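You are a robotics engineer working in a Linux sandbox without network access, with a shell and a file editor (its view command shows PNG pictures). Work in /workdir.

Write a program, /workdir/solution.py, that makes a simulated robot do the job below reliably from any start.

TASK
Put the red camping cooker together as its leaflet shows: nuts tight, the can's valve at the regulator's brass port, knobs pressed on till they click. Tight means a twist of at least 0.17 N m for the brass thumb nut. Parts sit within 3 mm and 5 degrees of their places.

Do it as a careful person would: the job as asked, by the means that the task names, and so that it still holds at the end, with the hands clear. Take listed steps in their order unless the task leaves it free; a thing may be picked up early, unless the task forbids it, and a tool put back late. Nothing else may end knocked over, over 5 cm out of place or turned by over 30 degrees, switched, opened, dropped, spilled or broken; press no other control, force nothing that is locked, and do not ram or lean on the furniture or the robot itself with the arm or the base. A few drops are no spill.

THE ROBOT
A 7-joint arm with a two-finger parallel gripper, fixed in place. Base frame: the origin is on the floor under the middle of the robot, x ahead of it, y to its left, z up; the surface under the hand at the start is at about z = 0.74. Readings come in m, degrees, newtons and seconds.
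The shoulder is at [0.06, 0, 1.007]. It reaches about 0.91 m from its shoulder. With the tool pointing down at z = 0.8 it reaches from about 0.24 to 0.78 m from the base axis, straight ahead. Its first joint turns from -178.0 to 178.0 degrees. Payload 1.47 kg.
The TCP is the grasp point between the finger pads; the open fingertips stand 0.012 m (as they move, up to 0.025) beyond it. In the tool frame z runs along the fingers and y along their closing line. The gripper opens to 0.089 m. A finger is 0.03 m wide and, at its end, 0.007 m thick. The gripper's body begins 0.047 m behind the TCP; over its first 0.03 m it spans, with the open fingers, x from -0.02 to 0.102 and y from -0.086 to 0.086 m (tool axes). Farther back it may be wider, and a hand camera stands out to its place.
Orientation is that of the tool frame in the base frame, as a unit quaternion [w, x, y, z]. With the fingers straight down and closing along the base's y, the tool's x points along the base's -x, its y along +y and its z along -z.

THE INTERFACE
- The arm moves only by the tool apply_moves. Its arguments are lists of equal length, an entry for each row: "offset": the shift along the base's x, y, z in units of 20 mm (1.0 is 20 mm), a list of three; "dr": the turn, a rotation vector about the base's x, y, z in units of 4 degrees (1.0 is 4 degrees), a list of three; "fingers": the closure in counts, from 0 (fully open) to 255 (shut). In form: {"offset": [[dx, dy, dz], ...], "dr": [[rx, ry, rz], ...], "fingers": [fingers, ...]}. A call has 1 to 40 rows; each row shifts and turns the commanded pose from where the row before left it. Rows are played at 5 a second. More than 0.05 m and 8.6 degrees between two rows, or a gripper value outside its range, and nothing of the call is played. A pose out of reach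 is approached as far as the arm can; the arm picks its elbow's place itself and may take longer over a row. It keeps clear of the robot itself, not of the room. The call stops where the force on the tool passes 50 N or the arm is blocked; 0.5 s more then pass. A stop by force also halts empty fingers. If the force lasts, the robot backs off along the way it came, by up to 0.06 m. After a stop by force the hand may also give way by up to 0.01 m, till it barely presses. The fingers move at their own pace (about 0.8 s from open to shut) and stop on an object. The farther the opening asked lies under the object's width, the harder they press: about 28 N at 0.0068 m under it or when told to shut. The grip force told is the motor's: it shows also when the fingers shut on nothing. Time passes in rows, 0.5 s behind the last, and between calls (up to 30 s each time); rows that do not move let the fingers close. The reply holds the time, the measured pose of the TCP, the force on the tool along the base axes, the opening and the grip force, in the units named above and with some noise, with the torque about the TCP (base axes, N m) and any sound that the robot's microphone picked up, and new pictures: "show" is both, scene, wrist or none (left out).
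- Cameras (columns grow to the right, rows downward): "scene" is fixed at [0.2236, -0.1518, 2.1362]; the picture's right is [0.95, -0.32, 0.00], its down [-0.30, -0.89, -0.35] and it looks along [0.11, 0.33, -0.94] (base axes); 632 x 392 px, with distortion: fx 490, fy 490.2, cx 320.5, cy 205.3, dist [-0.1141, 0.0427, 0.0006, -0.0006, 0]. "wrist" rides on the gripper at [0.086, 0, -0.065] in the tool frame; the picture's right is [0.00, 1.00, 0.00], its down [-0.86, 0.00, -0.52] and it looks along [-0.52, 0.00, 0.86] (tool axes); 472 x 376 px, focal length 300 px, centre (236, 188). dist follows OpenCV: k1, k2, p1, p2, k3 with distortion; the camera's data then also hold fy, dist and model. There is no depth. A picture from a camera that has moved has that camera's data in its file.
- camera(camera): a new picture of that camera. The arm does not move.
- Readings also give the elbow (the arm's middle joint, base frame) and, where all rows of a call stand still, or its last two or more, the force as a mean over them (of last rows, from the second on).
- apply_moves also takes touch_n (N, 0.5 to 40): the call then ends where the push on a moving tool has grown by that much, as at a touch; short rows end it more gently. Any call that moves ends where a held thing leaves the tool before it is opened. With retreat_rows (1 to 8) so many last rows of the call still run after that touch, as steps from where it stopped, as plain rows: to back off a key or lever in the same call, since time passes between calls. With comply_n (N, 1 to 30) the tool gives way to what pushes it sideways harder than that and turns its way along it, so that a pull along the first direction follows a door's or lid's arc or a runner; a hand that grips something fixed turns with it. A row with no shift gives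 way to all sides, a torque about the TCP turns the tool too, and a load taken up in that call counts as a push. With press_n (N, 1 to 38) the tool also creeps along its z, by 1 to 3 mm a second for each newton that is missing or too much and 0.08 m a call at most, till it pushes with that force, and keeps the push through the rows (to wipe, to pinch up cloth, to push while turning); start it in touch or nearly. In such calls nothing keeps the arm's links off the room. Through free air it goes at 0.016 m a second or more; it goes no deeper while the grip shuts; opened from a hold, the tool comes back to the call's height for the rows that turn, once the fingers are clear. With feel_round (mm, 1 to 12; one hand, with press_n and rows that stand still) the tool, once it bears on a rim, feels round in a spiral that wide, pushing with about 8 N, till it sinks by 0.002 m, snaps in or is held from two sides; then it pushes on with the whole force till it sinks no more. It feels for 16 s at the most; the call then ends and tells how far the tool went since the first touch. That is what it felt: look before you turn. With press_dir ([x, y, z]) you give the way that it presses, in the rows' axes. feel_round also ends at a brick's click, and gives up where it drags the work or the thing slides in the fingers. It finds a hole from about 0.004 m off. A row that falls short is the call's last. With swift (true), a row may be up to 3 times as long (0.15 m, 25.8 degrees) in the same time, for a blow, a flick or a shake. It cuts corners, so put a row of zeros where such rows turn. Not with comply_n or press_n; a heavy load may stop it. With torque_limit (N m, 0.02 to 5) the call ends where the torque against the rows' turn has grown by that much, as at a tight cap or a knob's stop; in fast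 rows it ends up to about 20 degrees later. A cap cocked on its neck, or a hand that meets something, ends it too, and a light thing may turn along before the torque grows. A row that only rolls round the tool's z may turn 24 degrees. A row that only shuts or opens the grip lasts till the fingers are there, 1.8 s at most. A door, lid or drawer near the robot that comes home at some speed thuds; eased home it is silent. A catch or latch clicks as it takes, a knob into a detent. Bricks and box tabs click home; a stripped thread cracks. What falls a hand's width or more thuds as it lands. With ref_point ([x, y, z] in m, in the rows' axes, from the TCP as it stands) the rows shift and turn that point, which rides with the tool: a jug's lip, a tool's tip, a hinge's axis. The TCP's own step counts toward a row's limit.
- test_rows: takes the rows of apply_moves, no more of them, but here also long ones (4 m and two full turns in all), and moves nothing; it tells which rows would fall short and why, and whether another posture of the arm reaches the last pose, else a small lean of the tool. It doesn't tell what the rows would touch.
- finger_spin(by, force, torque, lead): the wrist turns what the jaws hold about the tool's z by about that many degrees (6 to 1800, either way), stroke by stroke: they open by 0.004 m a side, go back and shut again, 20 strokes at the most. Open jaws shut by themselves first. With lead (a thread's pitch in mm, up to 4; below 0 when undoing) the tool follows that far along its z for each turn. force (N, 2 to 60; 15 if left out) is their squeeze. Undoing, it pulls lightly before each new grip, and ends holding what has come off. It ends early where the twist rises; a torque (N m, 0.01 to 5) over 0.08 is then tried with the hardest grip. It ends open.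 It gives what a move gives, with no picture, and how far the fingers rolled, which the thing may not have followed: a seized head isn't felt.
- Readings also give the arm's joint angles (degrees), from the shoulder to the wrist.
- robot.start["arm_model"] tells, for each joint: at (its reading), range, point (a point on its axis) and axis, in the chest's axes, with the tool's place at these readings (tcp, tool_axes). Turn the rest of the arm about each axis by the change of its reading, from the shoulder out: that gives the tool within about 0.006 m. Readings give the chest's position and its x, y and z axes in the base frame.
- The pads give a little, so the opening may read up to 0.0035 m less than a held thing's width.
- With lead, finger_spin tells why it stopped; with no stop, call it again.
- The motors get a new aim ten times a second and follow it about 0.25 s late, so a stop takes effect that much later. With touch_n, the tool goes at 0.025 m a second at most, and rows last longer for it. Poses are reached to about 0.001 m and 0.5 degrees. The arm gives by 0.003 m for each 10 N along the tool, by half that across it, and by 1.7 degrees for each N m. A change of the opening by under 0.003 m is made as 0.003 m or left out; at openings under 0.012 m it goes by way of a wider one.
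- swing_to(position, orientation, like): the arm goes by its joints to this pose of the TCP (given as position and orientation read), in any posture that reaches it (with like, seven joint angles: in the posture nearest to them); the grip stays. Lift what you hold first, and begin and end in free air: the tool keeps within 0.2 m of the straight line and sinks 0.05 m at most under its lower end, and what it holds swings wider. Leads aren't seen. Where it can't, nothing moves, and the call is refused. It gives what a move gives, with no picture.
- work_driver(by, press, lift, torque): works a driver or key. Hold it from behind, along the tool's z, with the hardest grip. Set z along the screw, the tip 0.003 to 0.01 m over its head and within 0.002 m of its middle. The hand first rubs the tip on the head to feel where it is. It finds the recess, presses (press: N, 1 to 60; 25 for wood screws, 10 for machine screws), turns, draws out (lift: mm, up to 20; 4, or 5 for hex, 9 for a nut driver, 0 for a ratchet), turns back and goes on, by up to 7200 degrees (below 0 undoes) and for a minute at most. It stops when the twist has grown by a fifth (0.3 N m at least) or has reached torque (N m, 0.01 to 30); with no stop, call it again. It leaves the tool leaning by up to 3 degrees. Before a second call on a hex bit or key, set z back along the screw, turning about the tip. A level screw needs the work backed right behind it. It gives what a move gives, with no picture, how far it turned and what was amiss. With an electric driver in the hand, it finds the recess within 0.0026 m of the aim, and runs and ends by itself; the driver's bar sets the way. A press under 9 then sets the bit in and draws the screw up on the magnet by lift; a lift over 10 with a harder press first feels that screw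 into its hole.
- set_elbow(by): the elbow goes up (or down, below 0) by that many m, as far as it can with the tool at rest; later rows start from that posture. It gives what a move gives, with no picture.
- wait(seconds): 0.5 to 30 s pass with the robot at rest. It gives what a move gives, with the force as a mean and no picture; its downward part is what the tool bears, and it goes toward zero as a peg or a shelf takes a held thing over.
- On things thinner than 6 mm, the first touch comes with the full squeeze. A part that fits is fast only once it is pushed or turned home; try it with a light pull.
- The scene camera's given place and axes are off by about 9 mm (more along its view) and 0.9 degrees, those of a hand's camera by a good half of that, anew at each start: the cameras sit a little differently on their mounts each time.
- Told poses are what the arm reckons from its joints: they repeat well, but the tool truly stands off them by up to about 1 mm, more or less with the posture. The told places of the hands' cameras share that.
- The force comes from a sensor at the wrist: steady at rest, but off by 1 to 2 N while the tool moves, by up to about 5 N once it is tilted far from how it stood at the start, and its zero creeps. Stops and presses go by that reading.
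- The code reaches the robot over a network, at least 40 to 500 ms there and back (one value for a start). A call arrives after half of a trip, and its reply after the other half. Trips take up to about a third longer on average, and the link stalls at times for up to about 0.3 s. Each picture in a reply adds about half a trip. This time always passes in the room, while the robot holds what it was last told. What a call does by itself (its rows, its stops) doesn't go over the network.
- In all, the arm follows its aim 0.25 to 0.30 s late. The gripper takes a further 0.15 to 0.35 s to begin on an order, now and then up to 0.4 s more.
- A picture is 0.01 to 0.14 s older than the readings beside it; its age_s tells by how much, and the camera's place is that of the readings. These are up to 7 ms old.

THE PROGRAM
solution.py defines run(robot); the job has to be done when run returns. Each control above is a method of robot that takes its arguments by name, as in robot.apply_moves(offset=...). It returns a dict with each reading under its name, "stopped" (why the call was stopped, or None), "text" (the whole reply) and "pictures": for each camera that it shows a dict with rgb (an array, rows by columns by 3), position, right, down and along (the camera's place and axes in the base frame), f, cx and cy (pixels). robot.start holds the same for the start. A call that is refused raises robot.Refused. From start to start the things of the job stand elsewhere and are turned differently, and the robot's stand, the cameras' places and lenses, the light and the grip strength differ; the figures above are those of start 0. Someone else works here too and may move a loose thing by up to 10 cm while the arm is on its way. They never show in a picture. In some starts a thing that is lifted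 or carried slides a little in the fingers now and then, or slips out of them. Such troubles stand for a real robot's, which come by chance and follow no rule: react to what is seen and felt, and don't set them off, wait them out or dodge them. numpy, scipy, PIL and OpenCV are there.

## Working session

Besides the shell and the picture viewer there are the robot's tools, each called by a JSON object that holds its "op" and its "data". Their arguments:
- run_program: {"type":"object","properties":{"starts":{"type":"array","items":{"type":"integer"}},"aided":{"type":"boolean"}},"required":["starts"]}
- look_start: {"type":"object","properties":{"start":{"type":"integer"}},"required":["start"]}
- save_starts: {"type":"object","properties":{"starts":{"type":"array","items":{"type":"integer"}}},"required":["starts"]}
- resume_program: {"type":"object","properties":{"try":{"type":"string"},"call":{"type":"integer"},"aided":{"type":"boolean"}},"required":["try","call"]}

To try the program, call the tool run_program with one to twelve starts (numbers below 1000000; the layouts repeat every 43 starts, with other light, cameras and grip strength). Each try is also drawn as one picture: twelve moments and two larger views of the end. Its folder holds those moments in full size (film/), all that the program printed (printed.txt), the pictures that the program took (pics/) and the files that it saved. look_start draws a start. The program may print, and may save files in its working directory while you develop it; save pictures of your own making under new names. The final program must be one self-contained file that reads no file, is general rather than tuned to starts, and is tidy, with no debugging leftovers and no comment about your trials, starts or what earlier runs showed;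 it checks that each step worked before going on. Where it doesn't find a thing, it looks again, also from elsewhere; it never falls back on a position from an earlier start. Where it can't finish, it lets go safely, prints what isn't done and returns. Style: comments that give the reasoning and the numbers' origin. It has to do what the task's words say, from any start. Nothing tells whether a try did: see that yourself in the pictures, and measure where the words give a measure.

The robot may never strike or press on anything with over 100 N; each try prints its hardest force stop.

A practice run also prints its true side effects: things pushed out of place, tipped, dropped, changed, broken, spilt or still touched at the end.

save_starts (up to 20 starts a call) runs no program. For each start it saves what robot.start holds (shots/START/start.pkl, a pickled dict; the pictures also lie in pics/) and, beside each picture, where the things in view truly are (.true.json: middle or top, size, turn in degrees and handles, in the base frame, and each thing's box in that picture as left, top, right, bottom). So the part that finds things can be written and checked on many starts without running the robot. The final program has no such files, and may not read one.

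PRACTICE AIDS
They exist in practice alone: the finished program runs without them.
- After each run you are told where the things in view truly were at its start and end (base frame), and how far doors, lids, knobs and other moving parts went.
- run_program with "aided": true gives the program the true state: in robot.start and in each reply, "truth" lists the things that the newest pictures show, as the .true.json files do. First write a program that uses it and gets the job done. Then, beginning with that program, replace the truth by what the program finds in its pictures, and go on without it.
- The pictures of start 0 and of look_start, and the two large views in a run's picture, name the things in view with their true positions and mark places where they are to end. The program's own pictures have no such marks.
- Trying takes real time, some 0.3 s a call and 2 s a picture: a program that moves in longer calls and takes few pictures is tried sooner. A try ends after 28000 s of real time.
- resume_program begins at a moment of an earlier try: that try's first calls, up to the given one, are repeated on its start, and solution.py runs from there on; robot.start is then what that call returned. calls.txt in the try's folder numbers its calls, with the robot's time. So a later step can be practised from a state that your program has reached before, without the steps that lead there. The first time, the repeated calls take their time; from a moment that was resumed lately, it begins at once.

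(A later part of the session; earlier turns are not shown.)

{"op": "run_program", "data": {"starts": [136,137,138,139,140,141,142,143,144,145,146,147]}}

```text
start 136: the program ran to its end; ended at 1959 s after 996 calls; force stops 0; side effects: none; picture: runs/058_start136/film.png
truly, at the start (base frame, m): red camping cooker middle [0.528, 0.305, 0.784], turned -46.0 degrees; burner body middle [0.407, 0.463, 0.767], turned 150.0 degrees; brass flame ring middle [0.319, 0.258, 0.749], turned -127.0 degrees; black burner top middle [0.378, 0.179, 0.748], turned -45.0 degrees; steel drip plate middle [0.223, 0.41, 0.748], turned 69.0 degrees; wind guard ring middle [0.422, 0.633, 0.754], turned -126.0 degrees; black pan arm middle [0.515, -0.003, 0.774], turned -47.0 degrees; black pan arm middle [0.546, 0.025, 0.774], turned -47.0 degrees; black pan arm middle [0.577, 0.054, 0.774], turned -47.0 degrees; black pan arm middle [0.607, 0.083, 0.774], turned -47.0 degrees; gas regulator middle [0.595, -0.046, 0.767], turned 81.0 degrees; slim butane can middle [0.862, 0.107, 0.771], turned -43.0 degrees; red bay cover middle [0.728, 0.168, 0.753], turned -43.0 degrees; brass thumb nut middle [0.415, 0.136, 0.751], turned 44.0 degrees; brass thumb nut middle [0.511, 0.107, 0.751], turned 41.0 degrees; black gas knob middle [0.752, 0.019, 0.75], turned -18.0 degrees
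truly, at the end (base frame, m): red camping cooker middle [0.527, 0.305, 0.784], turned -46.0 degrees; burner body middle [0.508, 0.349, 0.797], turned 81.0 degrees; black burner top middle [0.509, 0.349, 0.837], turned 92.0 degrees; steel drip plate middle [0.507, 0.35, 0.824], turned -46.0 degrees; wind guard ring middle [0.506, 0.351, 0.833], turned 157.0 degrees; black pan arm middle [0.573, 0.349, 0.841], turned 0.0 degrees; black pan arm middle [0.508, 0.415, 0.841], turned 89.0 degrees; black pan arm middle [0.442, 0.351, 0.841], turned 179.0 degrees; red bay cover middle [0.612, 0.248, 0.822], turned -46.0 degrees; brass thumb nut middle [0.457, 0.402, 0.83], turned -173.0 degrees; black gas knob middle [0.528, 0.167, 0.826], turned -6.0 degrees; orange spark button middle [0.389, 0.31, 0.825], turned -39.0 degrees; blue lock knob middle [0.472, 0.224, 0.828], turned -143.0 degrees; pan arm holder middle [0.562, 0.036, 0.752], turned -47.0 degrees
The cooker is put together.

start 137: the program ran to its end; ended at 830 s after 320 calls; force stops 0; side effects: camp guard on the floor; picture: runs/058_start137/film.png
truly, at the start (base frame, m): red camping cooker middle [0.491, 0.305, 0.784], turned -46.0 degrees; burner body middle [0.442, 0.559, 0.767], turned 154.0 degrees; brass flame ring middle [0.254, 0.264, 0.749], turned 52.0 degrees; black burner top middle [0.329, 0.175, 0.748], turned -45.0 degrees; steel drip plate middle [0.189, 0.441, 0.748], turned -44.0 degrees; wind guard ring middle [0.361, 0.678, 0.754], turned 120.0 degrees; black pan arm middle [0.48, 0.012, 0.774], turned -44.0 degrees; black pan arm middle [0.51, 0.042, 0.774], turned -44.0 degrees; black pan arm middle [0.539, 0.072, 0.774], turned -44.0 degrees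; black pan arm middle [0.568, 0.102, 0.774], turned -44.0 degrees; gas regulator middle [0.606, -0.071, 0.767], turned 36.0 degrees; slim butane can middle [0.723, 0.068, 0.771], turned -44.0 degrees; red bay cover middle [0.675, 0.188, 0.753], turned -46.0 degrees; brass thumb nut middle [0.39, 0.092, 0.751], turned -144.0 degrees; brass thumb nut middle [0.463, 0.093, 0.751], turned -71.0 degrees; black gas knob middle [0.565, -0.033, 0.75], turned -43.0 degrees
truly, at the end (base frame, m): red camping cooker middle [0.491, 0.305, 0.784], turned -46.0 degrees; burner body middle [0.472, 0.35, 0.797], turned 138.0 degrees; brass flame ring middle [0.472, 0.349, 0.826], turned 157.0 degrees; black burner top middle [0.472, 0.349, 0.837], turned -45.0 degrees; steel drip plate middle [0.472, 0.349, 0.824], turned -45.0 degrees; black pan arm middle [0.48, 0.012, 0.774], turned -44.0 degrees; black pan arm middle [0.51, 0.042, 0.774], turned -44.0 degrees; black pan arm middle [0.539, 0.072, 0.774], turned -44.0 degrees; black pan arm middle [0.568, 0.102, 0.774], turned -44.0 degrees; gas regulator middle [0.606, -0.071, 0.767], turned 36.0 degrees; slim butane can middle [0.723, 0.068, 0.771], turned -44.0 degrees; red bay cover middle [0.675, 0.188, 0.753], turned -46.0 degrees; brass thumb nut middle [0.42, 0.401, 0.83], turned -118.0 degrees; brass thumb nut middle [0.522, 0.297, 0.83], turned -173.0 degrees; black gas knob middle [0.565, -0.033, 0.75], turned -43.0 degrees; orange spark button middle [0.86, 0.144, 0.748], turned 25.0 degrees
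Stopped because the wind guard ring was not found. Not done: wind guard ring, black pan arm, black pan arm, black pan arm, black pan arm, gas regulator, slim butane can, red bay cover, orange spark button, blue lock knob, black gas knob

start 138: the program ran to its end; ended at 1326 s after 571 calls; force stops 0; side effects: none; picture: runs/058_start138/film.png
truly, at the start (base frame, m): red camping cooker middle [0.564, 0.32, 0.784], turned 48.0 degrees; burner body middle [0.473, 0.507, 0.767], turned -38.0 degrees; brass flame ring middle [0.312, 0.278, 0.749], turned -67.0 degrees; black burner top middle [0.382, 0.193, 0.748], turned -60.0 degrees; steel drip plate middle [0.231, 0.413, 0.748], turned -54.0 degrees; wind guard ring middle [0.391, 0.663, 0.754], turned -33.0 degrees; black pan arm middle [0.56, 0.044, 0.774], turned -48.0 degrees; black pan arm middle [0.591, 0.072, 0.774], turned -48.0 degrees; black pan arm middle [0.623, 0.1, 0.774], turned -48.0 degrees; black pan arm middle [0.654, 0.128, 0.774], turned -48.0 degrees; gas regulator middle [0.593, -0.046, 0.767], turned 40.0 degrees; slim butane can middle [0.888, 0.13, 0.771], turned -56.0 degrees; red bay cover middle [0.773, 0.218, 0.753], turned -46.0 degrees; brass thumb nut middle [0.466, 0.134, 0.751], turned -47.0 degrees; brass thumb nut middle [0.401, 0.121, 0.751], turned -150.0 degrees; black gas knob middle [0.69, 0.015, 0.75], turned 132.0 degrees
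truly, at the end (base frame, m): red camping cooker middle [0.563, 0.32, 0.784], turned 48.0 degrees; burner body middle [0.521, 0.297, 0.797], turned -48.0 degrees; black burner top middle [0.521, 0.298, 0.837], turned 64.0 degrees; steel drip plate middle [0.522, 0.298, 0.824], turned -132.0 degrees; wind guard ring middle [0.523, 0.298, 0.833], turned 46.0 degrees; black pan arm middle [0.519, 0.362, 0.841], turned 93.0 degrees; black pan arm middle [0.457, 0.294, 0.841], turned -177.0 degrees; black pan arm middle [0.526, 0.233, 0.841], turned -87.0 degrees; black pan arm middle [0.587, 0.301, 0.841], turned 3.0 degrees; red bay cover middle [0.615, 0.407, 0.822], turned -132.0 degrees; brass thumb nut middle [0.472, 0.243, 0.83], turned 62.0 degrees; brass thumb nut middle [0.569, 0.352, 0.83], turned -150.0 degrees; black gas knob middle [0.702, 0.331, 0.826], turned 150.0 degrees; orange spark button middle [0.569, 0.181, 0.825], turned -59.0 degrees; blue lock knob middle [0.648, 0.271, 0.828], turned 102.0 degrees; pan arm holder middle [0.608, 0.083, 0.752], turned -48.0 degrees
The cooker is put together.

start 139: the program ran to its end; ended at 1260 s after 544 calls; force stops 0; side effects: none; picture: runs/058_start139/film.png
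truly, at the start (base frame, m): red camping cooker middle [0.49, 0.0, 0.784], turned -3.0 degrees; burner body middle [0.663, 0.182, 0.767], turned -105.0 degrees; brass flame ring middle [0.282, 0.129, 0.749], turned 98.0 degrees; black burner top middle [0.279, 0.02, 0.748], turned 53.0 degrees; steel drip plate middle [0.404, 0.317, 0.748], turned 133.0 degrees; wind guard ring middle [0.659, 0.365, 0.754], turned 67.0 degrees; black pan arm middle [0.322, -0.182, 0.774], turned -90.0 degrees; black pan arm middle [0.364, -0.182, 0.774], turned -90.0 degrees; black pan arm middle [0.406, -0.182, 0.774], turned -90.0 degrees; black pan arm middle [0.448, -0.182, 0.774], turned -90.0 degrees; gas regulator middle [0.317, -0.26, 0.767], turned -156.0 degrees; slim butane can middle [0.555, -0.295, 0.771], turned -90.0 degrees; red bay cover middle [0.599, -0.198, 0.753], turned -90.0 degrees; brass thumb nut middle [0.304, -0.092, 0.751], turned -19.0 degrees; brass thumb nut middle [0.261, -0.144, 0.751], turned 22.0 degrees; black gas knob middle [0.433, -0.325, 0.75], turned 4.0 degrees
truly, at the end (base frame, m): red camping cooker middle [0.49, 0.0, 0.784], turned -3.0 degrees; burner body middle [0.446, 0.02, 0.797], turned -132.0 degrees; brass flame ring middle [0.446, 0.02, 0.826], turned -10.0 degrees; black burner top middle [0.446, 0.02, 0.837], turned 5.0 degrees; steel drip plate middle [0.445, 0.02, 0.824], turned 177.0 degrees; wind guard ring middle [0.445, 0.019, 0.833], turned 79.0 degrees; black pan arm middle [0.493, 0.063, 0.841], turned 42.0 degrees; black pan arm middle [0.402, 0.068, 0.841], turned 132.0 degrees; black pan arm middle [0.397, -0.024, 0.841], turned -138.0 degrees; black pan arm middle [0.489, -0.029, 0.841], turned -48.0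 degrees; red bay cover middle [0.59, 0.015, 0.822], turned -3.0 degrees; brass thumb nut middle [0.373, 0.023, 0.83], turned 126.0 degrees; brass thumb nut middle [0.519, 0.016, 0.83], turned 38.0 degrees; black gas knob middle [0.585, -0.101, 0.826], turned -28.0 degrees; orange spark button middle [0.386, -0.091, 0.825], turned -16.0 degrees; blue lock knob middle [0.506, -0.097, 0.828], turned 122.0 degrees
The cooker is put together.

start 140: the program ran to its end; ended at 1204 s after 555 calls; force stops 0; side effects: none; picture: runs/058_start140/film.png
truly, at the start (base frame, m): red camping cooker middle [0.46, 0.365, 0.784], turned -45.0 degrees; burner body middle [0.316, 0.496, 0.767], turned 143.0 degrees; brass flame ring middle [0.252, 0.298, 0.749], turned -132.0 degrees; black burner top middle [0.31, 0.231, 0.748], turned -21.0 degrees; steel drip plate middle [0.159, 0.439, 0.748], turned -52.0 degrees; wind guard ring middle [0.281, 0.617, 0.754], turned -98.0 degrees; black pan arm middle [0.451, 0.04, 0.774], turned -43.0 degrees; black pan arm middle [0.48, 0.07, 0.774], turned -43.0 degrees; black pan arm middle [0.508, 0.101, 0.774], turned -43.0 degrees; black pan arm middle [0.537, 0.132, 0.774], turned -43.0 degrees; gas regulator middle [0.522, -0.007, 0.767], turned -91.0 degrees; slim butane can middle [0.768, 0.122, 0.771], turned -33.0 degrees; red bay cover middle [0.688, 0.284, 0.753], turned -48.0 degrees; brass thumb nut middle [0.399, 0.211, 0.751], turned 26.0 degrees; brass thumb nut middle [0.412, 0.142, 0.751], turned 128.0 degrees; black gas knob middle [0.626, 0.131, 0.75], turned -10.0 degrees
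truly, at the end (base frame, m): red camping cooker middle [0.46, 0.365, 0.784], turned -45.0 degrees; burner body middle [0.44, 0.41, 0.797], turned 82.0 degrees; black burner top middle [0.441, 0.409, 0.837], turned 39.0 degrees; steel drip plate middle [0.441, 0.409, 0.824], turned -45.0 degrees; wind guard ring middle [0.441, 0.409, 0.833], turned -144.0 degrees; black pan arm middle [0.506, 0.41, 0.841], turned 0.0 degrees; black pan arm middle [0.441, 0.475, 0.841], turned 91.0 degrees; black pan arm middle [0.375, 0.409, 0.841], turned -180.0 degrees; red bay cover middle [0.544, 0.31, 0.822], turned -44.0 degrees; brass thumb nut middle [0.492, 0.357, 0.83], turned 15.0 degrees; brass thumb nut middle [0.388, 0.461, 0.83], turned 160.0 degrees; black gas knob middle [0.462, 0.227, 0.826], turned 6.0 degrees; orange spark button middle [0.321, 0.368, 0.825], turned 82.0 degrees; blue lock knob middle [0.406, 0.283, 0.828], turned -178.0 degrees; pan arm holder middle [0.496, 0.084, 0.752], turned -43.0 degrees
The cooker is put together.

start 141: the program ran to its end; ended at 1322 s after 549 calls; force stops 0; side effects: none; picture: runs/058_start141/film.png
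truly, at the start (base frame, m): red camping cooker middle [0.551, 0.026, 0.784], turned -93.0 degrees; burner body middle [0.633, 0.235, 0.767], turned -73.0 degrees; brass flame ring middle [0.295, 0.142, 0.749], turned -39.0 degrees; black burner top middle [0.374, -0.003, 0.748], turned -96.0 degrees; steel drip plate middle [0.409, 0.354, 0.748], turned 3.0 degrees; wind guard ring middle [0.598, 0.351, 0.754], turned -60.0 degrees; black pan arm middle [0.323, -0.179, 0.774], turned -89.0 degrees; black pan arm middle [0.365, -0.179, 0.774], turned -89.0 degrees; black pan arm middle [0.407, -0.178, 0.774], turned -89.0 degrees; black pan arm middle [0.449, -0.178, 0.774], turned -89.0 degrees; gas regulator middle [0.263, -0.216, 0.767], turned -169.0 degrees; slim butane can middle [0.566, -0.324, 0.771], turned -88.0 degrees; red bay cover middle [0.597, -0.187, 0.753], turned -89.0 degrees; brass thumb nut middle [0.314, 0.006, 0.751], turned -102.0 degrees; brass thumb nut middle [0.343, -0.101, 0.751], turned -47.0 degrees; black gas knob middle [0.373, -0.276, 0.75], turned 24.0 degrees
truly, at the end (base frame, m): red camping cooker middle [0.551, 0.026, 0.784], turned -93.0 degrees; steel drip plate middle [0.571, 0.071, 0.824], turned -93.0 degrees; wind guard ring middle [0.57, 0.072, 0.833], turned -78.0 degrees; black pan arm middle [0.615, 0.023, 0.841], turned -48.0 degrees; black pan arm middle [0.522, 0.027, 0.841], turned -138.0 degrees; red bay cover middle [0.567, -0.074, 0.822], turned -93.0 degrees; brass thumb nut middle [0.567, -0.002, 0.83], turned -124.0 degrees; black gas knob middle [0.451, -0.069, 0.826], turned 65.0 degrees; orange spark button middle [0.46, 0.131, 0.825], turned 168.0 degrees; blue lock knob middle [0.454, 0.011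, 0.828], turned -15.0 degrees; pan arm holder middle [0.386, -0.181, 0.752], turned -89.0 degrees; cooker leaflet middle [0.816, 0.029, 0.873], turned -91.0 degrees; cartridge rest middle [0.575, -0.323, 0.746], turned -89.0 degrees
The cooker is put together.

start 142: the program ran to its end; ended at 1281 s after 583 calls; force stops 0; side effects: none; picture: runs/058_start142/film.png
truly, at the start (base frame, m): red camping cooker middle [0.524, -0.101, 0.784], turned -90.0 degrees; burner body middle [0.548, 0.148, 0.767], turned -163.0 degrees; brass flame ring middle [0.315, -0.011, 0.749], turned -23.0 degrees; black burner top middle [0.311, -0.157, 0.748], turned -58.0 degrees; steel drip plate middle [0.38, 0.195, 0.748], turned -62.0 degrees; wind guard ring middle [0.657, 0.136, 0.754], turned 167.0 degrees; black pan arm middle [0.331, -0.341, 0.774], turned -91.0 degrees; black pan arm middle [0.373, -0.341, 0.774], turned -91.0 degrees; black pan arm middle [0.415, -0.342, 0.774], turned -91.0 degrees; black pan arm middle [0.457, -0.343, 0.774], turned -91.0 degrees; gas regulator middle [0.357, -0.512, 0.767], turned 76.0 degrees; slim butane can middle [0.57, -0.463, 0.771], turned -104.0 degrees; red bay cover middle [0.603, -0.327, 0.753], turned -87.0 degrees; brass thumb nut middle [0.331, -0.259, 0.751], turned -68.0 degrees; brass thumb nut middle [0.267, -0.376, 0.751], turned 107.0 degrees; black gas knob middle [0.424, -0.462, 0.75], turned -59.0 degrees
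truly, at the end (base frame, m): red camping cooker middle [0.524, -0.101, 0.784], turned -90.0 degrees; steel drip plate middle [0.541, -0.057, 0.824], turned -90.0 degrees; black pan arm middle [0.495, -0.103, 0.841], turned -135.0 degrees; red bay cover middle [0.544, -0.2, 0.822], turned -89.0 degrees; black gas knob middle [0.428, -0.202, 0.826], turned -45.0 degrees; blue lock knob middle [0.428, -0.122, 0.828], turned 168.0 degrees; pan arm holder middle [0.392, -0.345, 0.752], turned -91.0 degrees; cartridge rest middle [0.579, -0.465, 0.746], turned -104.0 degrees; cooker leaflet middle [0.824, -0.12, 0.873], turned -90.0 degrees
The cooker is put together.

start 143: the program ran to its end; ended at 1283 s after 552 calls; force stops 0; side effects: none; picture: runs/058_start143/film.png
truly, at the start (base frame, m): red camping cooker middle [0.54, 0.377, 0.784], turned -42.0 degrees; burner body middle [0.471, 0.599, 0.767], turned -178.0 degrees; brass flame ring middle [0.302, 0.307, 0.749], turned -46.0 degrees; black burner top middle [0.356, 0.217, 0.748], turned -6.0 degrees; steel drip plate middle [0.216, 0.472, 0.748], turned 70.0 degrees; wind guard ring middle [0.369, 0.691, 0.754], turned 147.0 degrees; black pan arm middle [0.526, 0.062, 0.774], turned -46.0 degrees; black pan arm middle [0.556, 0.091, 0.774], turned -46.0 degrees; black pan arm middle [0.586, 0.12, 0.774], turned -46.0 degrees; black pan arm middle [0.617, 0.149, 0.774], turned -46.0 degrees; gas regulator middle [0.731, 0.026, 0.767], turned -41.0 degrees; slim butane can middle [0.835, 0.142, 0.771], turned -13.0 degrees; red bay cover middle [0.74, 0.245, 0.753], turned -41.0 degrees; brass thumb nut middle [0.513, 0.172, 0.751], turned 42.0 degrees; brass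 thumb nut middle [0.425, 0.146, 0.751], turned 29.0 degrees; black gas knob middle [0.575, -0.021, 0.75], turned -57.0 degrees
truly, at the end (base frame, m): red camping cooker middle [0.541, 0.377, 0.784], turned -43.0 degrees; black burner top middle [0.521, 0.419, 0.837], turned 12.0 degrees; steel drip plate middle [0.52, 0.42, 0.824], turned -43.0 degrees; wind guard ring middle [0.519, 0.42, 0.833], turned 132.0 degrees; black pan arm middle [0.585, 0.423, 0.841], turned 2.0 degrees; black pan arm middle [0.517, 0.485, 0.841], turned 92.0 degrees; black pan arm middle [0.454, 0.418, 0.841], turned -178.0 degrees; black pan arm middle [0.523, 0.354, 0.841], turned -88.0 degrees; red bay cover middle [0.628, 0.324, 0.822], turned -43.0 degrees; brass thumb nut middle [0.573, 0.37, 0.83], turned 164.0 degrees; brass thumb nut middle [0.465, 0.469, 0.83], turned 45.0 degrees; black gas knob middle [0.549, 0.238, 0.826], turned -25.0 degrees; orange spark button middle [0.402, 0.373, 0.825], turned -123.0 degrees; blue lock knob middle [0.49, 0.292, 0.828], turned 79.0 degrees; pan arm holder middle [0.573, 0.104, 0.752], turned -46.0 degrees
The cooker is put together.

start 144: the program ran to its end; ended at 1204 s after 546 calls; force stops 0; side effects: none; picture: runs/058_start144/film.png
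truly, at the start (base frame, m): red camping cooker middle [0.499, -0.175, 0.784], turned -91.0 degrees; burner body middle [0.567, 0.035, 0.767], turned 107.0 degrees; brass flame ring middle [0.316, -0.049, 0.749], turned 7.0 degrees; black burner top middle [0.299, -0.151, 0.748], turned -109.0 degrees; steel drip plate middle [0.391, 0.126, 0.748], turned -76.0 degrees; wind guard ring middle [0.594, 0.186, 0.754], turned -17.0 degrees; black pan arm middle [0.314, -0.402, 0.774], turned -86.0 degrees; black pan arm middle [0.356, -0.399, 0.774], turned -86.0 degrees; black pan arm middle [0.398, -0.396, 0.774], turned -86.0 degrees; black pan arm middle [0.44, -0.394, 0.774], turned -86.0 degrees; gas regulator middle [0.314, -0.505, 0.767], turned -75.0 degrees; slim butane can middle [0.62, -0.549, 0.771], turned -80.0 degrees; red bay cover middle [0.588, -0.401, 0.753], turned -92.0 degrees; brass thumb nut middle [0.316, -0.221, 0.751], turned -50.0 degrees; brass thumb nut middle [0.312, -0.321, 0.751], turned 46.0 degrees; black gas knob middle [0.493, -0.506, 0.75], turned -101.0 degrees
truly, at the end (base frame, m): red camping cooker middle [0.499, -0.175, 0.784], turned -91.0 degrees; steel drip plate middle [0.518, -0.131, 0.824], turned -91.0 degrees; black pan arm middle [0.471, -0.175, 0.841], turned -136.0 degrees; red bay cover middle [0.518, -0.275, 0.822], turned -91.0 degrees; brass thumb nut middle [0.516, -0.203, 0.83], turned 62.0 degrees; black gas knob middle [0.401, -0.272, 0.826], turned -88.0 degrees; blue lock knob middle [0.403, -0.192, 0.828], turned 82.0 degrees; pan arm holder middle [0.376, -0.4, 0.752], turned -86.0 degrees
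The cooker is put together.

start 145: the program ran to its end; ended at 1744 s after 900 calls; force stops 0; side effects: none; picture: runs/058_start145/film.png
truly, at the start (base frame, m): red camping cooker middle [0.501, 0.4, 0.784], turned -49.0 degrees; burner body middle [0.333, 0.609, 0.767], turned -134.0 degrees; brass flame ring middle [0.256, 0.322, 0.749], turned -48.0 degrees; black burner top middle [0.426, 0.21, 0.748], turned 20.0 degrees; steel drip plate middle [0.193, 0.479, 0.748], turned -45.0 degrees; wind guard ring middle [0.281, 0.7, 0.754], turned 32.0 degrees; black pan arm middle [0.498, 0.099, 0.774], turned -45.0 degrees; black pan arm middle [0.528, 0.129, 0.774], turned -45.0 degrees; black pan arm middle [0.557, 0.158, 0.774], turned -45.0 degrees; black pan arm middle [0.587, 0.188, 0.774], turned -45.0 degrees; gas regulator middle [0.532, 0.025, 0.767], turned -136.0 degrees; slim butane can middle [0.785, 0.133, 0.771], turned -40.0 degrees; red bay cover middle [0.738, 0.254, 0.753], turned -36.0 degrees; brass thumb nut middle [0.363, 0.276, 0.751], turned -3.0 degrees; brass thumb nut middle [0.479, 0.038, 0.751], turned 40.0 degrees; black gas knob middle [0.614, 0.032, 0.75], turned -139.0 degrees
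truly, at the end (base frame, m): red camping cooker middle [0.502, 0.4, 0.784], turned -49.0 degrees; burner body middle [0.485, 0.445, 0.797], turned -153.0 degrees; black burner top middle [0.486, 0.445, 0.837], turned 152.0 degrees; steel drip plate middle [0.485, 0.445, 0.824], turned -49.0 degrees; wind guard ring middle [0.485, 0.445, 0.833], turned -18.0 degrees; black pan arm middle [0.551, 0.44, 0.841], turned -4.0 degrees; black pan arm middle [0.49, 0.51, 0.841], turned 86.0 degrees; black pan arm middle [0.421, 0.45, 0.841], turned 176.0 degrees; black pan arm middle [0.481, 0.38, 0.841], turned -94.0 degrees; red bay cover middle [0.583, 0.339, 0.822], turned -49.0 degrees; brass thumb nut middle [0.437, 0.5, 0.83], turned -26.0 degrees; brass thumb nut middle [0.533, 0.39, 0.83], turned 61.0 degrees; black gas knob middle [0.495, 0.261, 0.826], turned 143.0 degrees; orange spark button middle [0.364, 0.412, 0.825], turned -47.0 degrees; blue lock knob middle [0.443, 0.322, 0.828], turned 50.0 degrees; pan arm holder middle [0.544, 0.142, 0.752], turned -45.0 degrees
The cooker is put together.

start 146: the program ran to its end; ended at 1420 s after 591 calls; force stops 0; side effects: none; picture: runs/058_start146/film.png
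truly, at the start (base frame, m): red camping cooker middle [0.528, 0.291, 0.784], turned -39.0 degrees; burner body middle [0.437, 0.519, 0.767], turned 79.0 degrees; brass flame ring middle [0.411, 0.055, 0.749], turned -174.0 degrees; black burner top middle [0.333, 0.176, 0.748], turned 62.0 degrees; steel drip plate middle [0.278, 0.436, 0.748], turned 42.0 degrees; wind guard ring middle [0.369, 0.613, 0.754], turned -40.0 degrees; black pan arm middle [0.552, -0.004, 0.774], turned -43.0 degrees; black pan arm middle [0.581, 0.027, 0.774], turned -43.0 degrees; black pan arm middle [0.61, 0.058, 0.774], turned -43.0 degrees; black pan arm middle [0.638, 0.088, 0.774], turned -43.0 degrees; gas regulator middle [0.63, -0.11, 0.767], turned 38.0 degrees; slim butane can middle [0.865, 0.106, 0.771], turned -46.0 degrees; red bay cover middle [0.797, 0.221, 0.753], turned -43.0 degrees; brass thumb nut middle [0.442, 0.131, 0.751], turned -81.0 degrees; brass thumb nut middle [0.498, -0.086, 0.751], turned 19.0 degrees; black gas knob middle [0.673, -0.051, 0.75], turned -6.0 degrees
truly, at the end (base frame, m): red camping cooker middle [0.528, 0.291, 0.784], turned -39.0 degrees; burner body middle [0.504, 0.332, 0.797], turned 55.0 degrees; black burner top middle [0.504, 0.333, 0.837], turned 129.0 degrees; steel drip plate middle [0.504, 0.333, 0.824], turned -39.0 degrees; wind guard ring middle [0.504, 0.332, 0.833], turned -34.0 degrees; black pan arm middle [0.569, 0.339, 0.841], turned 6.0 degrees; black pan arm middle [0.498, 0.398, 0.841], turned 96.0 degrees; black pan arm middle [0.439, 0.326, 0.841], turned -175.0 degrees; black pan arm middle [0.511, 0.268, 0.841], turned -84.0 degrees; red bay cover middle [0.619, 0.244, 0.822], turned -39.0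 degrees; brass thumb nut middle [0.447, 0.378, 0.83], turned -68.0 degrees; brass thumb nut middle [0.561, 0.286, 0.83], turned 59.0 degrees; black gas knob middle [0.545, 0.153, 0.826], turned 13.0 degrees; orange spark button middle [0.39, 0.279, 0.825], turned -121.0 degrees; blue lock knob middle [0.483, 0.204, 0.828], turned -80.0 degrees; pan arm holder middle [0.597, 0.04, 0.752], turned -43.0 degrees
The cooker is put together.

start 147: the program ran to its end; ended at 1412 s after 603 calls; force stops 0; side effects: none; picture: runs/058_start147/film.png
truly, at the start (base frame, m): red camping cooker middle [0.4, 0.433, 0.784], turned -143.0 degrees; burner body middle [0.324, 0.632, 0.767], turned -12.0 degrees; brass flame ring middle [0.161, 0.345, 0.749], turned 52.0 degrees; black burner top middle [0.23, 0.239, 0.748], turned 137.0 degrees; steel drip plate middle [0.135, 0.534, 0.748], turned -139.0 degrees; wind guard ring middle [0.288, 0.765, 0.754], turned -6.0 degrees; black pan arm middle [0.41, 0.133, 0.774], turned -41.0 degrees; black pan arm middle [0.438, 0.165, 0.774], turned -41.0 degrees; black pan arm middle [0.465, 0.197, 0.774], turned -41.0 degrees; black pan arm middle [0.492, 0.229, 0.774], turned -41.0 degrees; gas regulator middle [0.554, 0.007, 0.767], turned 127.0 degrees; slim butane can middle [0.625, 0.191, 0.771], turned -47.0 degrees; red bay cover middle [0.594, 0.343, 0.753], turned -45.0 degrees; brass thumb nut middle [0.317, 0.243, 0.751], turned 156.0 degrees; brass thumb nut middle [0.288, 0.205, 0.751], turned 60.0 degrees; black gas knob middle [0.475, 0.085, 0.75], turned -38.0 degrees
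truly, at the end (base frame, m): red camping cooker middle [0.4, 0.433, 0.784], turned -143.0 degrees; burner body middle [0.445, 0.447, 0.797], turned -51.0 degrees; brass flame ring middle [0.445, 0.447, 0.826], turned 149.0 degrees; black burner top middle [0.446, 0.447, 0.837], turned 114.0 degrees; steel drip plate middle [0.446, 0.446, 0.824], turned -143.0 degrees; wind guard ring middle [0.447, 0.446, 0.833], turned -45.0 degrees; black pan arm middle [0.437, 0.382, 0.841], turned -99.0 degrees; black pan arm middle [0.511, 0.437, 0.841], turned -8.0 degrees; black pan arm middle [0.456, 0.511, 0.841], turned 82.0 degrees; black pan arm middle [0.382, 0.455, 0.841], turned 171.0 degrees; red bay cover middle [0.333, 0.358, 0.822], turned 37.0 degrees; brass thumb nut middle [0.387, 0.403, 0.83], turned -47.0 degrees; brass thumb nut middle [0.504, 0.49, 0.83], turned 57.0 degrees; black gas knob middle [0.262, 0.45, 0.826], turned 14.0 degrees; orange spark button middle [0.422, 0.57, 0.825], turned 133.0 degrees; blue lock knob middle [0.326, 0.498, 0.828], turned -47.0 degrees
The cooker is put together.
```

```bash
cd /workdir; grep -n "" runs/058_start137/calls.txt | sed -n 215,275p | cut -d: -f2- | tr '\n' ';'; echo; ls runs/058_start137/film runs/058_start137/pics | tr '\n' ' ' | cut -c1-3000; wc -l dev/*.py
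```

```text
215 700.3 s swing_to;216 701.3 s swing_to;217 702.3 s apply_moves;218 702.3 s camera;219 703.8 s apply_moves;220 705.8 s apply_moves;221 707.4 s apply_moves;222 707.4 s camera;223 709.3 s apply_moves;224 711.7 s apply_moves;225 713.7 s swing_to;226 715.1 s apply_moves;227 716.7 s apply_moves;228 718.9 s apply_moves;229 721.0 s swing_to;230 725.1 s swing_to;231 725.9 s swing_to;232 726.9 s apply_moves;233 727.0 s camera;234 729.7 s swing_to;235 730.7 s apply_moves;236 730.8 s camera;237 732.0 s swing_to;238 736.9 s swing_to;239 737.9 s swing_to;240 738.9 s apply_moves;241 739.0 s camera;242 740.4 s apply_moves;243 743.8 s swing_to;244 744.8 s apply_moves;245 744.9 s camera;246 746.5 s swing_to;247 747.5 s apply_moves;248 747.6 s camera;249 749.6 s swing_to;250 750.6 s apply_moves;251 750.6 s camera;252 752.9 s swing_to;253 753.9 s apply_moves;254 754.0 s camera;255 755.8 s swing_to;256 756.8 s apply_moves;257 756.8 s camera;258 758.4 s swing_to;259 759.4 s apply_moves;260 759.5 s camera;261 761.9 s swing_to;262 763.6 s apply_moves;263 763.7 s camera;264 766.1 s swing_to;265 767.9 s apply_moves;266 768.0 s camera;267 770.4 s swing_to;268 772.2 s apply_moves;269 772.2 s camera;270 774.5 s apply_moves;271 776.1 s swing_to;272 777.8 s swing_to;273 778.8 s apply_moves;274 778.8 s camera;275 780.5 s swing_to;
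runs/058_start137/film: 00_0s.png 01_24s.png 02_49s.png 03_99s.png 04_127s.png 05_160s.png 06_191s.png 07_306s.png 08_408s.png 09_529s.png 10_677s.png 11_830s.png  runs/058_start137/pics: 000_scene.json 000_scene.png 000_wrist.json 000_wrist.png 005_wrist.json 005_wrist.png 009_wrist.json 009_wrist.png 012_wrist.json 012_wrist.png 016_wrist.json 016_wrist.png 019_wrist.json 019_wrist.png 023_wrist.json 023_wrist.png 026_wrist.json 026_wrist.png 030_wrist.json 030_wrist.png 033_wrist.json 033_wrist.png 037_wrist.json 037_wrist.png 041_wrist.json 041_wrist.png 044_wrist.json 044_wrist.png 048_wrist.json 048_wrist.png 052_wrist.json 052_wrist.png 056_wrist.json 056_wrist.png 061_wrist.json 061_wrist.png 066_wrist.json 066_wrist.png 075_wrist.json 075_wrist.png 077_wrist.json 077_wrist.png 083_wrist.json 083_wrist.png 087_wrist.json 087_wrist.png 093_wrist.json 093_wrist.png 098_wrist.json 098_wrist.png 105_wrist.json 105_wrist.png 107_wrist.json 107_wrist.png 113_wrist.json 113_wrist.png 116_wrist.json 116_wrist.png 122_wrist.json 122_wrist.png 127_wrist.json 127_wrist.png 134_wrist.json 134_wrist.png 136_wrist.json 136_wrist.png 156_wrist.json 156_wrist.png 159_wrist.json 159_wrist.png 164_wrist.json 164_wrist.png 168_wrist.json 168_wrist.png 175_wrist.json 175_wrist.png 177_wrist.json 177_wrist.png 196_wrist.json 196_wrist.png 199_wrist.json 199_wrist.png 204_wrist.json 204_wrist.png 208_wrist.json 208_wrist.png 215_wrist.json 215_wrist.png 218_wrist.json 218_wrist.png 223_wrist.json 223_wrist.png 226_wrist.json 226_wrist.png 231_wrist.json 231_wrist.png 235_wrist.json 235_wrist.png 242_wrist.json 242_wrist.png 244_wrist.json 244_wrist.png 249_wrist.json 249_wrist.png 252_wrist.json 252_wrist.png 257_wrist.json 257_wrist.png 261_wrist.json 261_wrist.png 273_wrist.json 273_wrist.png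 276_wrist.json 276_wrist.png 281_wrist.json 281_wrist.png 285_wrist.json 285_wrist.png 288_wrist.json 288_wrist.png 291_wrist.json 291_wrist.png 295_wrist.json 295_wrist.png 298_wrist.json 298_wrist.png 301_wrist.json 301_wrist.png 304_wrist.json 304_wrist.png 307_wrist.json 307_wrist.png 310_wrist.json 310_wrist.png 315_wrist.json 315_wrist.png 318_wrist.json 318_wrist.png 321_wrist.json 321_wrist.png 324_wrist.json 324_wrist.png 327_wrist.json 327_wrist.png 331_wrist.json 331_wrist.png 334_wrist.json 334_wrist.png 337_wrist.json 337_wrist.png 340_wrist.json 340_wrist.png 343_wrist.json 343_wrist.png 346_wrist.json 346_wrist.png 349_wrist.json 349_wrist.png 352_wrist.json 352_wrist.png 355_wrist.json 355_wrist.png 358_wrist.json 358_wrist.png 
    12 dev/e1.py
    35 dev/e2.py
    36 dev/e3.py
    23 dev/kin.py
    52 dev/lib0.py
    14 dev/p0_head.py
    62 dev/p1_geom.py
   126 dev/p2_shape.py
   291 dev/p3_parts.py
   236 dev/p4_vision.py
   154 dev/p5_arm.py
   292 dev/p6_room.py
   226 dev/p7_search.py
   344 dev/p8_job.py
   300 dev/p9_work.py
    59 dev/x_a1.py
    14 dev/x_a2.py
    17 dev/x_a3.py
     8 dev/x_a4.py
    11 dev/x_a5.py
     4 dev/x_a6.py
     8 dev/x_a7.py
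     8 dev/x_a8.py
    14 dev/x_a9.py
    50 dev/x_dev.py
    23 dev/x_drop.py
    22 dev/x_drop2.py
    52 dev/x_drop3.py
    24 dev/x_res.py
  2517 total
```

View /workdir/runs/058_start137/film.png

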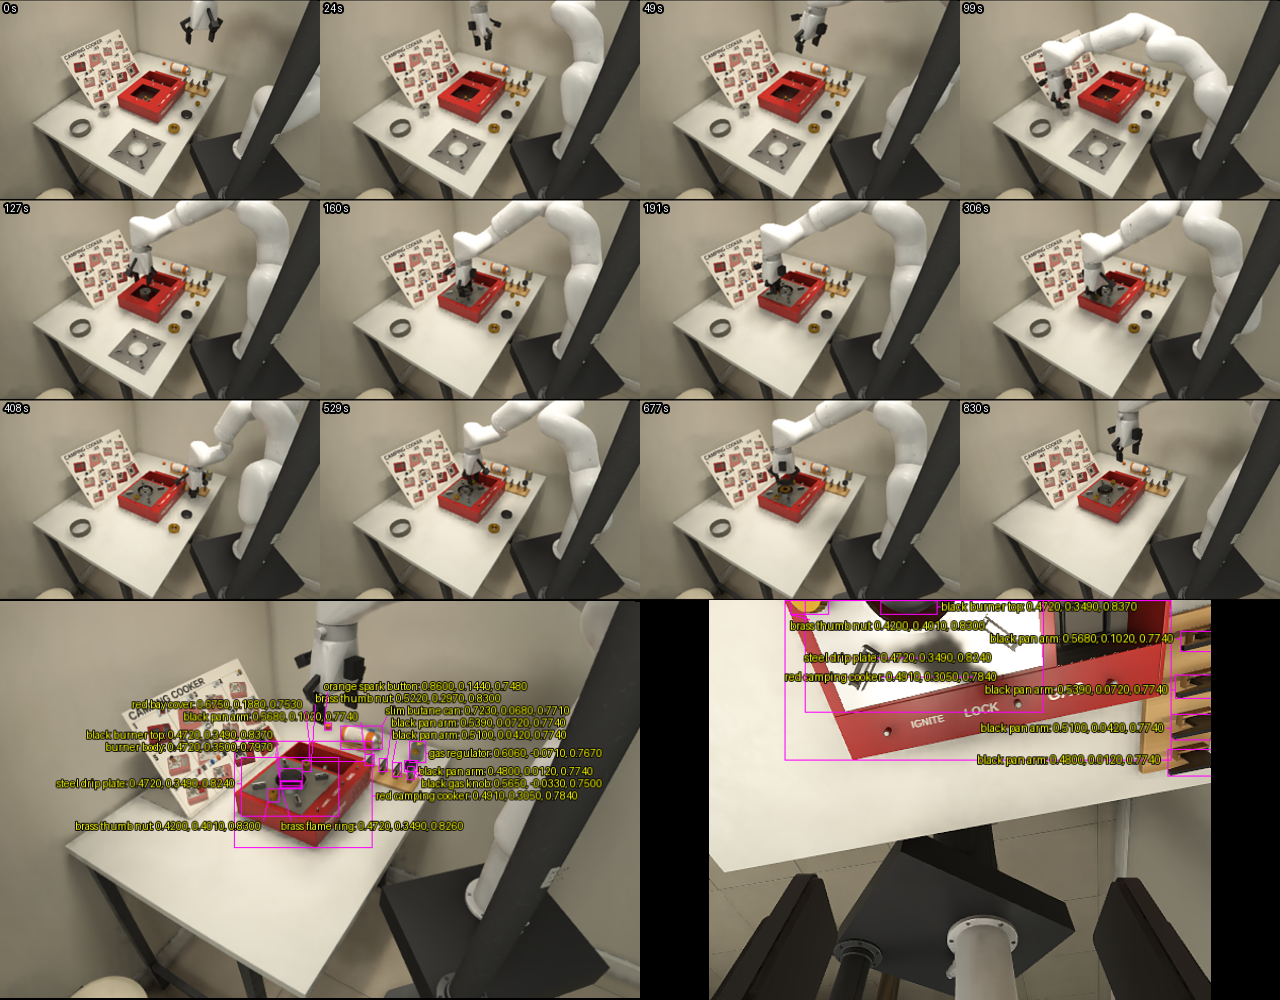

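```bash
cd /workdir; cat dev/p8_job.py
```

```text
# ---------------------------------------------------------------- knowing where things are

SURE = 0.5                  # merit from which a sighting counts; chance matches stay under it
FAINT = 0.18                # a fallen thing may show no better than this from afar
# Big things first, so that no small one is found in the details of a big one.
WANTED = (DRIP_PLATE, COVER, RACK, CAN, GUARD, BURNER, BURNER_TOP, FLAME_RING, REGULATOR, BLACK, BLUE, ORANGE, NUT, NUT)


class Scout:
    """Carries the camera about and keeps the room up to date."""

    def __init__(self, robot):
        self.robot = robot
        self.arm = Arm(robot)
        self.room = Room(self.arm)
        self.cooker = None
        self.held, self.grip = None, None       # the thing in the hand, and its pose in the tool frame

    def travel(self, goal, swivel=0):
        load = self.held and (self.held.kind.shape, self.grip)
        for choice in sorted(SWIVELS, key=lambda s: abs(s - swivel)):
            try:
                for joints in self.room.route(goal, choice, self.held, load):
                    self.arm.swing(joints)
            except NoWay:
                note("noway", choice, self.arm.joints, locals().get("joints"))
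                continue
            if self.arm.move(goal, still=1):
                raise Trouble(f"the arm was stopped on its way: {self.arm.reply['stopped']}")
            return
        raise NoWay("the arm found no clear way to a pose")

    def visit(self, goals):
        """A view from the first of these tool poses that the hand can get to with room to spare."""
        joints, margins = self.arm.solve(goals)
        cloud = self.room.cloud(self.held)
        for goal, q, margin in zip(goals, joints, margins):
            if margin > 3 and self.room.clearance(q, self.arm.gap, cloud) > 20:
                try:
                    self.travel(goal)
                except NoWay:
                    continue
                return [self.arm.look()]
        return []

    def gaze(self, target, offset, roll=0.0):
        """A view of the target from this offset, or from nearer the base if that is out of reach."""
        eye = target + offset
        inward = -np.r_[eye[:2], 0] / np.linalg.norm(eye[:2])
        return self.visit([aim(eye + pull * inward, target, roll) for pull in (0, 50, -50, 100, -100, 150, 220, 300)])

    def close_up(self, target, sides, distance=200):
        """A slanting view of the target from one of these sides (headings), the steeper the better.

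        Where a neighbour leaves no room for that, it is taken from 60 mm farther off.
        """
        for reach in (distance, distance + 60):
            goals = []
            for slant, side in itertools.product((31, 15, 45, 60), sides):
                eye = target + carry(turn("z", side) @ turn("y", slant), (0, 0, reach))
                goals += [aim(eye, target, side - heading(eye) + roll) for roll in (0, 180, 90, -90)]
            views = self.visit(sorted(goals, key=lambda goal: lean_of(goal) // 10))
            if views:
                break
        return views

    def find_cooker(self):
        """Look where the scene camera shows red, and failing that all along the front."""
        picture = self.robot.start["pictures"]["scene"]
        guesses = [reddest_spot(View(picture, camera_pose(picture)))]
        guesses += [carry(turn("z", a), (520, 0, TABLE + DECK)) for a in (0, 40, -25, 70)]
        for guess in (g for g in guesses if g is not None):
            # The hand may start close to a wall, so it turns away from there before it unfolds.
            self.arm.swing(folded(heading(guess), self.arm.joints[6]))
            for _ in range(2):
                views = self.gaze(guess, carry(turn("z", heading(guess)), (450, 0, TABLE + 480)) - guess)
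                if not views:
                    break
                # Till it is calibrated, the camera may be 15 mm nearer or farther than is stated.
                plan = Plan(views, upright(*guess[:2], TABLE), 350, 350)
                pose, merit = likeliest(sighting(plan, COOKER, shift(0, 0, z), []) for z in span(16, 8))
                note("cooker", unscrew(pose), merit)
                if merit > 0.58:
                    return raised(pose, TABLE - pose[2, 3])
                guess = reddest_spot(views[0])
                if guess is None:
                    break
        raise Trouble("the cooker was not found")

    def calibrate_camera(self):
        """Find the cooker, and with it how the hand camera truly sits; gives the views taken.

        Views that are aimed at the cooker cannot tell its turn from the camera's roll; the overview can.
        """
        for _ in range(3):
            pose, views = self.find_cooker(), []
            self.cooker = Thing(COOKER, pose, mounted=True)
            self.room.things = [self.cooker]
            middle = carry(pose, (0, 0, DECK))
            for roll, slant in ((0, 0), (90, 0), (90, 31), (0, 31), (-90, 31), (-90, 0)):
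                offset = carry(turn("z", heading(middle) + roll) @ turn("y", slant), (0, 0, 320))
                views += self.gaze(middle, offset, roll)
            views += self.overview()
            mount, self.cooker.pose, found = calibrate(views, MOUNT, pose)
            note("mount", unscrew(inverse(MOUNT) @ mount), unscrew(self.cooker.pose), len(views), found)
            if len(views) >= 8 and found > 0.72:
                self.arm.mount = mount
                return views
        raise Trouble("the views of the cooker do not agree")

    def overview(self):
        """Views of the whole table.  The hand stays near the cooker, away from any wall."""
        frame = upright(*self.cooker.pose[:2, 3], TABLE, heading(self.cooker.pose[:3, 3]))
        views = []
        for ahead, left in ((-1, -1), (1, -1), (1, 0), (1, 1), (-1, 1), (-1, 0)):
            target = carry(frame, (-20 + 130 * ahead, 290 * left, 0))
            views += self.gaze(target, carry(frame, (-40 + 80 * ahead, 220 * left, 420)) - target)
        return views

    def comb(self):
        """Nearer views of the table, tile by tile."""
        tiles = [(x, y) for x in (-330, -110, 110, 330) for y in (-260, -60, 140) if y < 0 or abs(x) > 200]
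        return [view for x, y in tiles for view in self.gaze(carry(self.room.table, (x, y, 0)), (0, 0, 330))]

    def find_leaflet(self):
        """It stands behind the cooker, where the hand and the forearm have to keep clear of it."""
        table, views = self.room.table, []
        for places in (((-110, 90), (70, -90)), ((-200, -90), (-20, 90), (160, 90))):
            for x, roll in places:
                target = carry(table, (x / 2, 210, 110))
                views += self.gaze(target, carry(table, (x, -130, 450)) - target, roll)
            if views:
                plan = Plan(views, table @ shift(0, TABLE_Y / 2, 0), TABLE_X, TABLE_Y / 2, [self.cooker])
                pose, edges = sighting(plan, LEAFLET, np.eye(4), [self.cooker], range(-20, 21, 2))
                pose, ink = on_print(views, pose, hiding([self.cooker], pose))
                note("leaflet", unscrew(inverse(table) @ pose), edges, ink, len(views))
                if min(edges, ink) > 0.35:
                    self.room.things.append(Thing(LEAFLET, pose))
                    return
        raise Trouble("the leaflet was not found")

    def survey(self):
        """Find the table, the leaflet and every part; parts that stay unfound are sought when they are due."""
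        views = self.calibrate_camera()
        room, cooker = self.room, self.cooker
        frame = upright(*cooker.pose[:2, 3], TABLE, heading(cooker.pose[:3, 3]) - 90)
        for least in (SURE, 0.38):
            poses, cell = Plan(views, frame, 720, 620, [cooker]).candidates(TABLE_TOP, np.eye(4), 8, range(-90, 90, 2))
            # Its pale edges show faintly, and two of them would also fit with the cooker far from its middle.
            fits = [sharpen(views, TABLE_TOP, pose, 1.5 * cell) for pose in poses]
            table, merit = likeliest((pose, edges - np.linalg.norm((pose - frame)[:3, 3]) / 1500)
                                     for pose, edges in fits)
            note("table", unscrew(table), merit)
            if merit > least:
                break
            views += self.overview()
        else:
            raise Trouble("the edges of the table were not found")
        room.set_table(table)
        self.find_leaflet()
        missing = self.identify(views, WANTED)
        if missing:
            self.identify(self.comb(), missing)

    def identify(self, views, kinds, frame=None, half=(TABLE_X + 25, TABLE_Y + 25), fallen=False):
        """Add to the room the things of these kinds that the views show; gives the kinds not found."""
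        room, missing = self.room, []
        lay_out = partial(Plan, views, room.table if frame is None else frame, *half)
        plan = lay_out([t for t in room.things if t.kind in (COOKER, LEAFLET)])
        for kind in kinds:
            # The holder is sought together with the pan arms in it.
            stale = [t for t in room.things if kind is RACK and t.kind in (RACK, PAN_ARM) and not t.mounted]
            known = [t for t in room.things if not (t.lost or t in stale or t.kind is CAN_REST)]
            sightings = [sighting(plan, kind, rest, known) for rest in kind.rests(fallen)]
            if fallen and kind.falls:
                spots = lay_out([t for t in room.things if not t.lost]).strays(kind.colour, room.table, 3)
                self.single_out(kind, sightings + [(shift(spot) @ kind.lying(kind.falls[0]), FAINT) for spot in spots])
                continue
            pose, merit = likeliest(sightings)
            new = [Thing(kind, pose)]
            if kind is RACK:
                new, merit = self.racked(views, pose, known, fallen)
            elif kind is CAN and not any(t.kind is CAN_REST for t in room.things):
                room.things.append(Thing(CAN_REST, raised(pose, TABLE - pose[2, 3])))
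            note("found", kind, pose, merit)
            if merit < SURE:
                missing.append(kind)
                continue
            for old in [t for t in room.things if t.kind is kind and t.lost][:1]:
                stale.append(old)
                new[0].tried = old.tried
            room.things = [t for t in room.things if t not in stale] + new
            for thing in (t for t in new if fallen and t.kind is PAN_ARM):
                thing.lost = self.inspect(thing) < 0.48
        return missing

    def single_out(self, kind, sightings):
        """Inspect the sightings of a fallen thing in turn.  The fainter one is, the more proof it takes."""
        lost, spots = [t for t in self.room.things if t.kind is kind and t.lost], []
        for pose, merit in sorted(sightings, key=lambda s: -s[1]):
            spot = carry(pose, kind.middle)
            note("found", kind, pose, merit)
            if merit < FAINT or any(np.linalg.norm(spot - other) < 30 for other in spots):
                continue
            if not lost:
                lost = [Thing(kind, pose, lost=True)]
                self.room.things += lost
            spots.append(spot)
            lost[0].pose = pose
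            if self.inspect(lost[0]) > (0.48 if kind is PAN_ARM else 0.8 - np.clip(merit, 0.25, SURE)):
                lost[0].lost = False
                return

    def racked(self, views, pose, known, fallen):
        """The holder, which may point either way, with the pan arms still in it; and their merit."""
        options, due = [], len(SLOTS) - sum(t.kind is PAN_ARM for t in known)
        for rack in (pose, pose @ turn("z", 180)):
            blockers = hiding(known, rack)
            poses = [best_of(views, PAN_ARM.shape, askew(p), blockers) if fallen else p for p in rack @ SLOTS]
            fits = [sharpen(views, PAN_ARM, p, 2, blockers) for p in poses]
            merits = 1.5 * np.array([merit for _, merit in fits])       # a third of their edges is black on black
            note("racked", 100 * merits)
            filled = sorted(i for i in np.argsort(-merits)[:due] if merits[i] >= 0.6 * abs(merits.max())) or [0]
            options.append(([Thing(RACK, rack)] + [Thing(PAN_ARM, fits[i][0]) for i in filled], merits[filled].mean()))
        return likeliest(options)

    def inspect(self, thing):
        """See from near by and from four sides how a small thing lies; gives the share of its edges found."""
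        kind, middle, views = thing.kind, carry(thing.pose, thing.kind.middle), []
        self.arm.fingers(OPEN)
        for side in heading(thing.pose[:3, 1]) + np.array([0, 90, 180, 270]):
            views += self.close_up(middle, (side, side + 25, side - 25), 170)
        others = self.others(thing)
        blockers = hiding(others, thing.pose)
        if not views:
            return 0.0
        plan = Plan(views, shift(*middle[:2], TABLE), 60, 60, [self.cooker])
        if kind is PAN_ARM:
            thing.pose = best_of(views, kind.shape, askew(thing.pose), blockers)
            found = self.refit(thing, views, 3, np.full(6, 2.0))
        else:
            fits = [sighting(plan, kind, rest, others) for rest in kind.rests(True)]
            thing.pose = likeliest(fits + [sharpen(views, kind, thing.pose, 2, blockers)])[0]
            found = self.refit(thing, views, 0, level(1, 1))
        if found < 0.65:                            # a wrong pose may show nearly as many of its edges
            leaning = propped(plan, kind, others)
            note("propped", kind.name, leaning[1], vs_truth(kind, leaning[0]), found)
            if leaning[1] > max(0.5, found + 0.12):
                thing.pose, found = leaning
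        if kind in KNOBS:
            ends = thing.pose, thing.pose @ shift(0, 0, kind.shape.box[1, 2]) @ turn("x", 180)
            note("ends", [round(float(bored(views, pose, blockers)), 2) for pose in ends], len(views))
            thing.pose = max(ends, key=lambda pose: bored(views, pose, blockers))
        return found

    def seek(self, kind):
        """A loose thing of this kind.  One that is lost is sought round its last place, then everywhere."""
        for attempt in range(4):
            due = [t for t in self.room.things if t.kind is kind and not t.mounted]
            lost = [t for t in due if t.lost]
            if due and not lost:
                return due[0]
            if attempt == 3:
                raise Stuck(f"the {kind.name} was not found")
            self.arm.fingers(OPEN)
            if lost and attempt == 0:
                spot = np.r_[lost[0].pose[:2, 3], TABLE]
                views, area = self.gaze(spot, (0, 0, 330)), (shift(spot), (200, 200))
                for side in (90, -90):
                    views += self.close_up(spot, [heading(spot) + side, heading(spot) + 1.6 * side], 300)
            else:
                views, area = self.comb() + (self.overview() if attempt == 2 else []), ()
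            # A pan arm has most likely fallen back into its holder, or has been moved along with it.
            if views and kind is PAN_ARM:
                self.identify(views, [RACK], *area, fallen=True)
            placed = sum(t.kind is kind and not t.lost for t in self.room.things)
            if views and placed < sum(step[0] is kind for step in STEPS):
                self.identify(views, [kind], *area, fallen=True)

    def others(self, thing):
        return [t for t in self.room.things if t is not thing and not t.lost]

    def in_sight(self, thing, view):
        """Whether the view shows enough of the thing's edges to judge by."""
        return len(view.edges(thing.kind.shape, thing.pose, hiding(self.others(thing), thing.pose))[0]) > 15

    def refit(self, thing, views, reach, spread):
        """Fit a thing that is within reach mm of its pose; gives the share of its edges found."""
        shape, blockers = thing.kind.shape, hiding(self.others(thing), thing.pose)
        poses = nearby(thing.pose, reach, 1.0, (0,) if thing.kind.is_round(thing.pose) else span(reach / 2, 2))
        pose, found = fit(views, shape, poses[sweep(views, shape, poses, blockers).argmax()], spread, blockers)
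        note("refit", thing, pose, found, views, blockers)
        thing.pose = pose
        return found

    def assembly(self):
        """The cooker with what is on it, as one shape.  Small parts have too much play to lend their edges."""
        whole = Shape()
        for thing in self.room.things:
            if thing.mounted:
                whole.include(thing.kind.shape, inverse(self.cooker.pose) @ thing.pose, thing.kind.shape.radius > 80)
        return whole

    def move_assembly(self, pose):
        change = pose @ inverse(self.cooker.pose)
        for thing in self.room.things:
            if thing.mounted:
                thing.pose = change @ thing.pose

    def refit_cooker(self, views, newcomer=None):
        """Fit the cooker to views from where the hand works, so that the arm's own error there cancels.

        One close view tells its turn less well than that is known already.  But it is light, and
        pushing a part in may have shifted and turned it.
        """
        whole, part = self.assembly(), newcomer or self.held
        blockers = [(part.kind.shape, part.pose if newcomer else views[0].tool @ self.grip)]
        if sum(len(view.edges(whole, self.cooker.pose, blockers)[0]) for view in views) < 52:
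            return                          # from close over it, the plate in the hand hides all but one edge
        pose, found = fit(views, whole, self.cooker.pose, level(1, 0.3 * (len(views) > 1), 0.7), blockers)
        shifted = best_of(views, whole, nearby(pose, 8, 1, span(2, 0.5)), blockers)
        if not np.allclose(shifted, pose):
            note("SHIFTED", unscrew(inverse(pose) @ shifted), found)
            pose, found = fit(views, whole, shifted, level(1, 0.5, 0.7), blockers)
        note("refit", self.cooker, pose, found, views, blockers)
        if found > 0.35:
            self.move_assembly(pose)
        elif not newcomer:
            self.cooker.lost = True
            raise Trouble("the cooker is not where it was")

    def refind_cooker(self):
        whole, middle = Kind(COOKER.name, self.assembly(), "red"), carry(self.cooker.pose, (0, 0, DECK))
        views = [view for x in (-90, 90) for view in self.gaze(middle, carry(self.cooker.pose, (x, -90, 450)) - middle)]
        if views:
            pose, merit = sighting(Plan(views, self.cooker.pose, 330, 330), whole, np.eye(4), [], range(-44, 45, 2))
            note("cooker again", unscrew(inverse(self.cooker.pose) @ pose), merit)
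            if merit > SURE:
                self.move_assembly(pose)
                self.cooker.lost = False
                return
        raise Trouble("the cooker was not found again")
```

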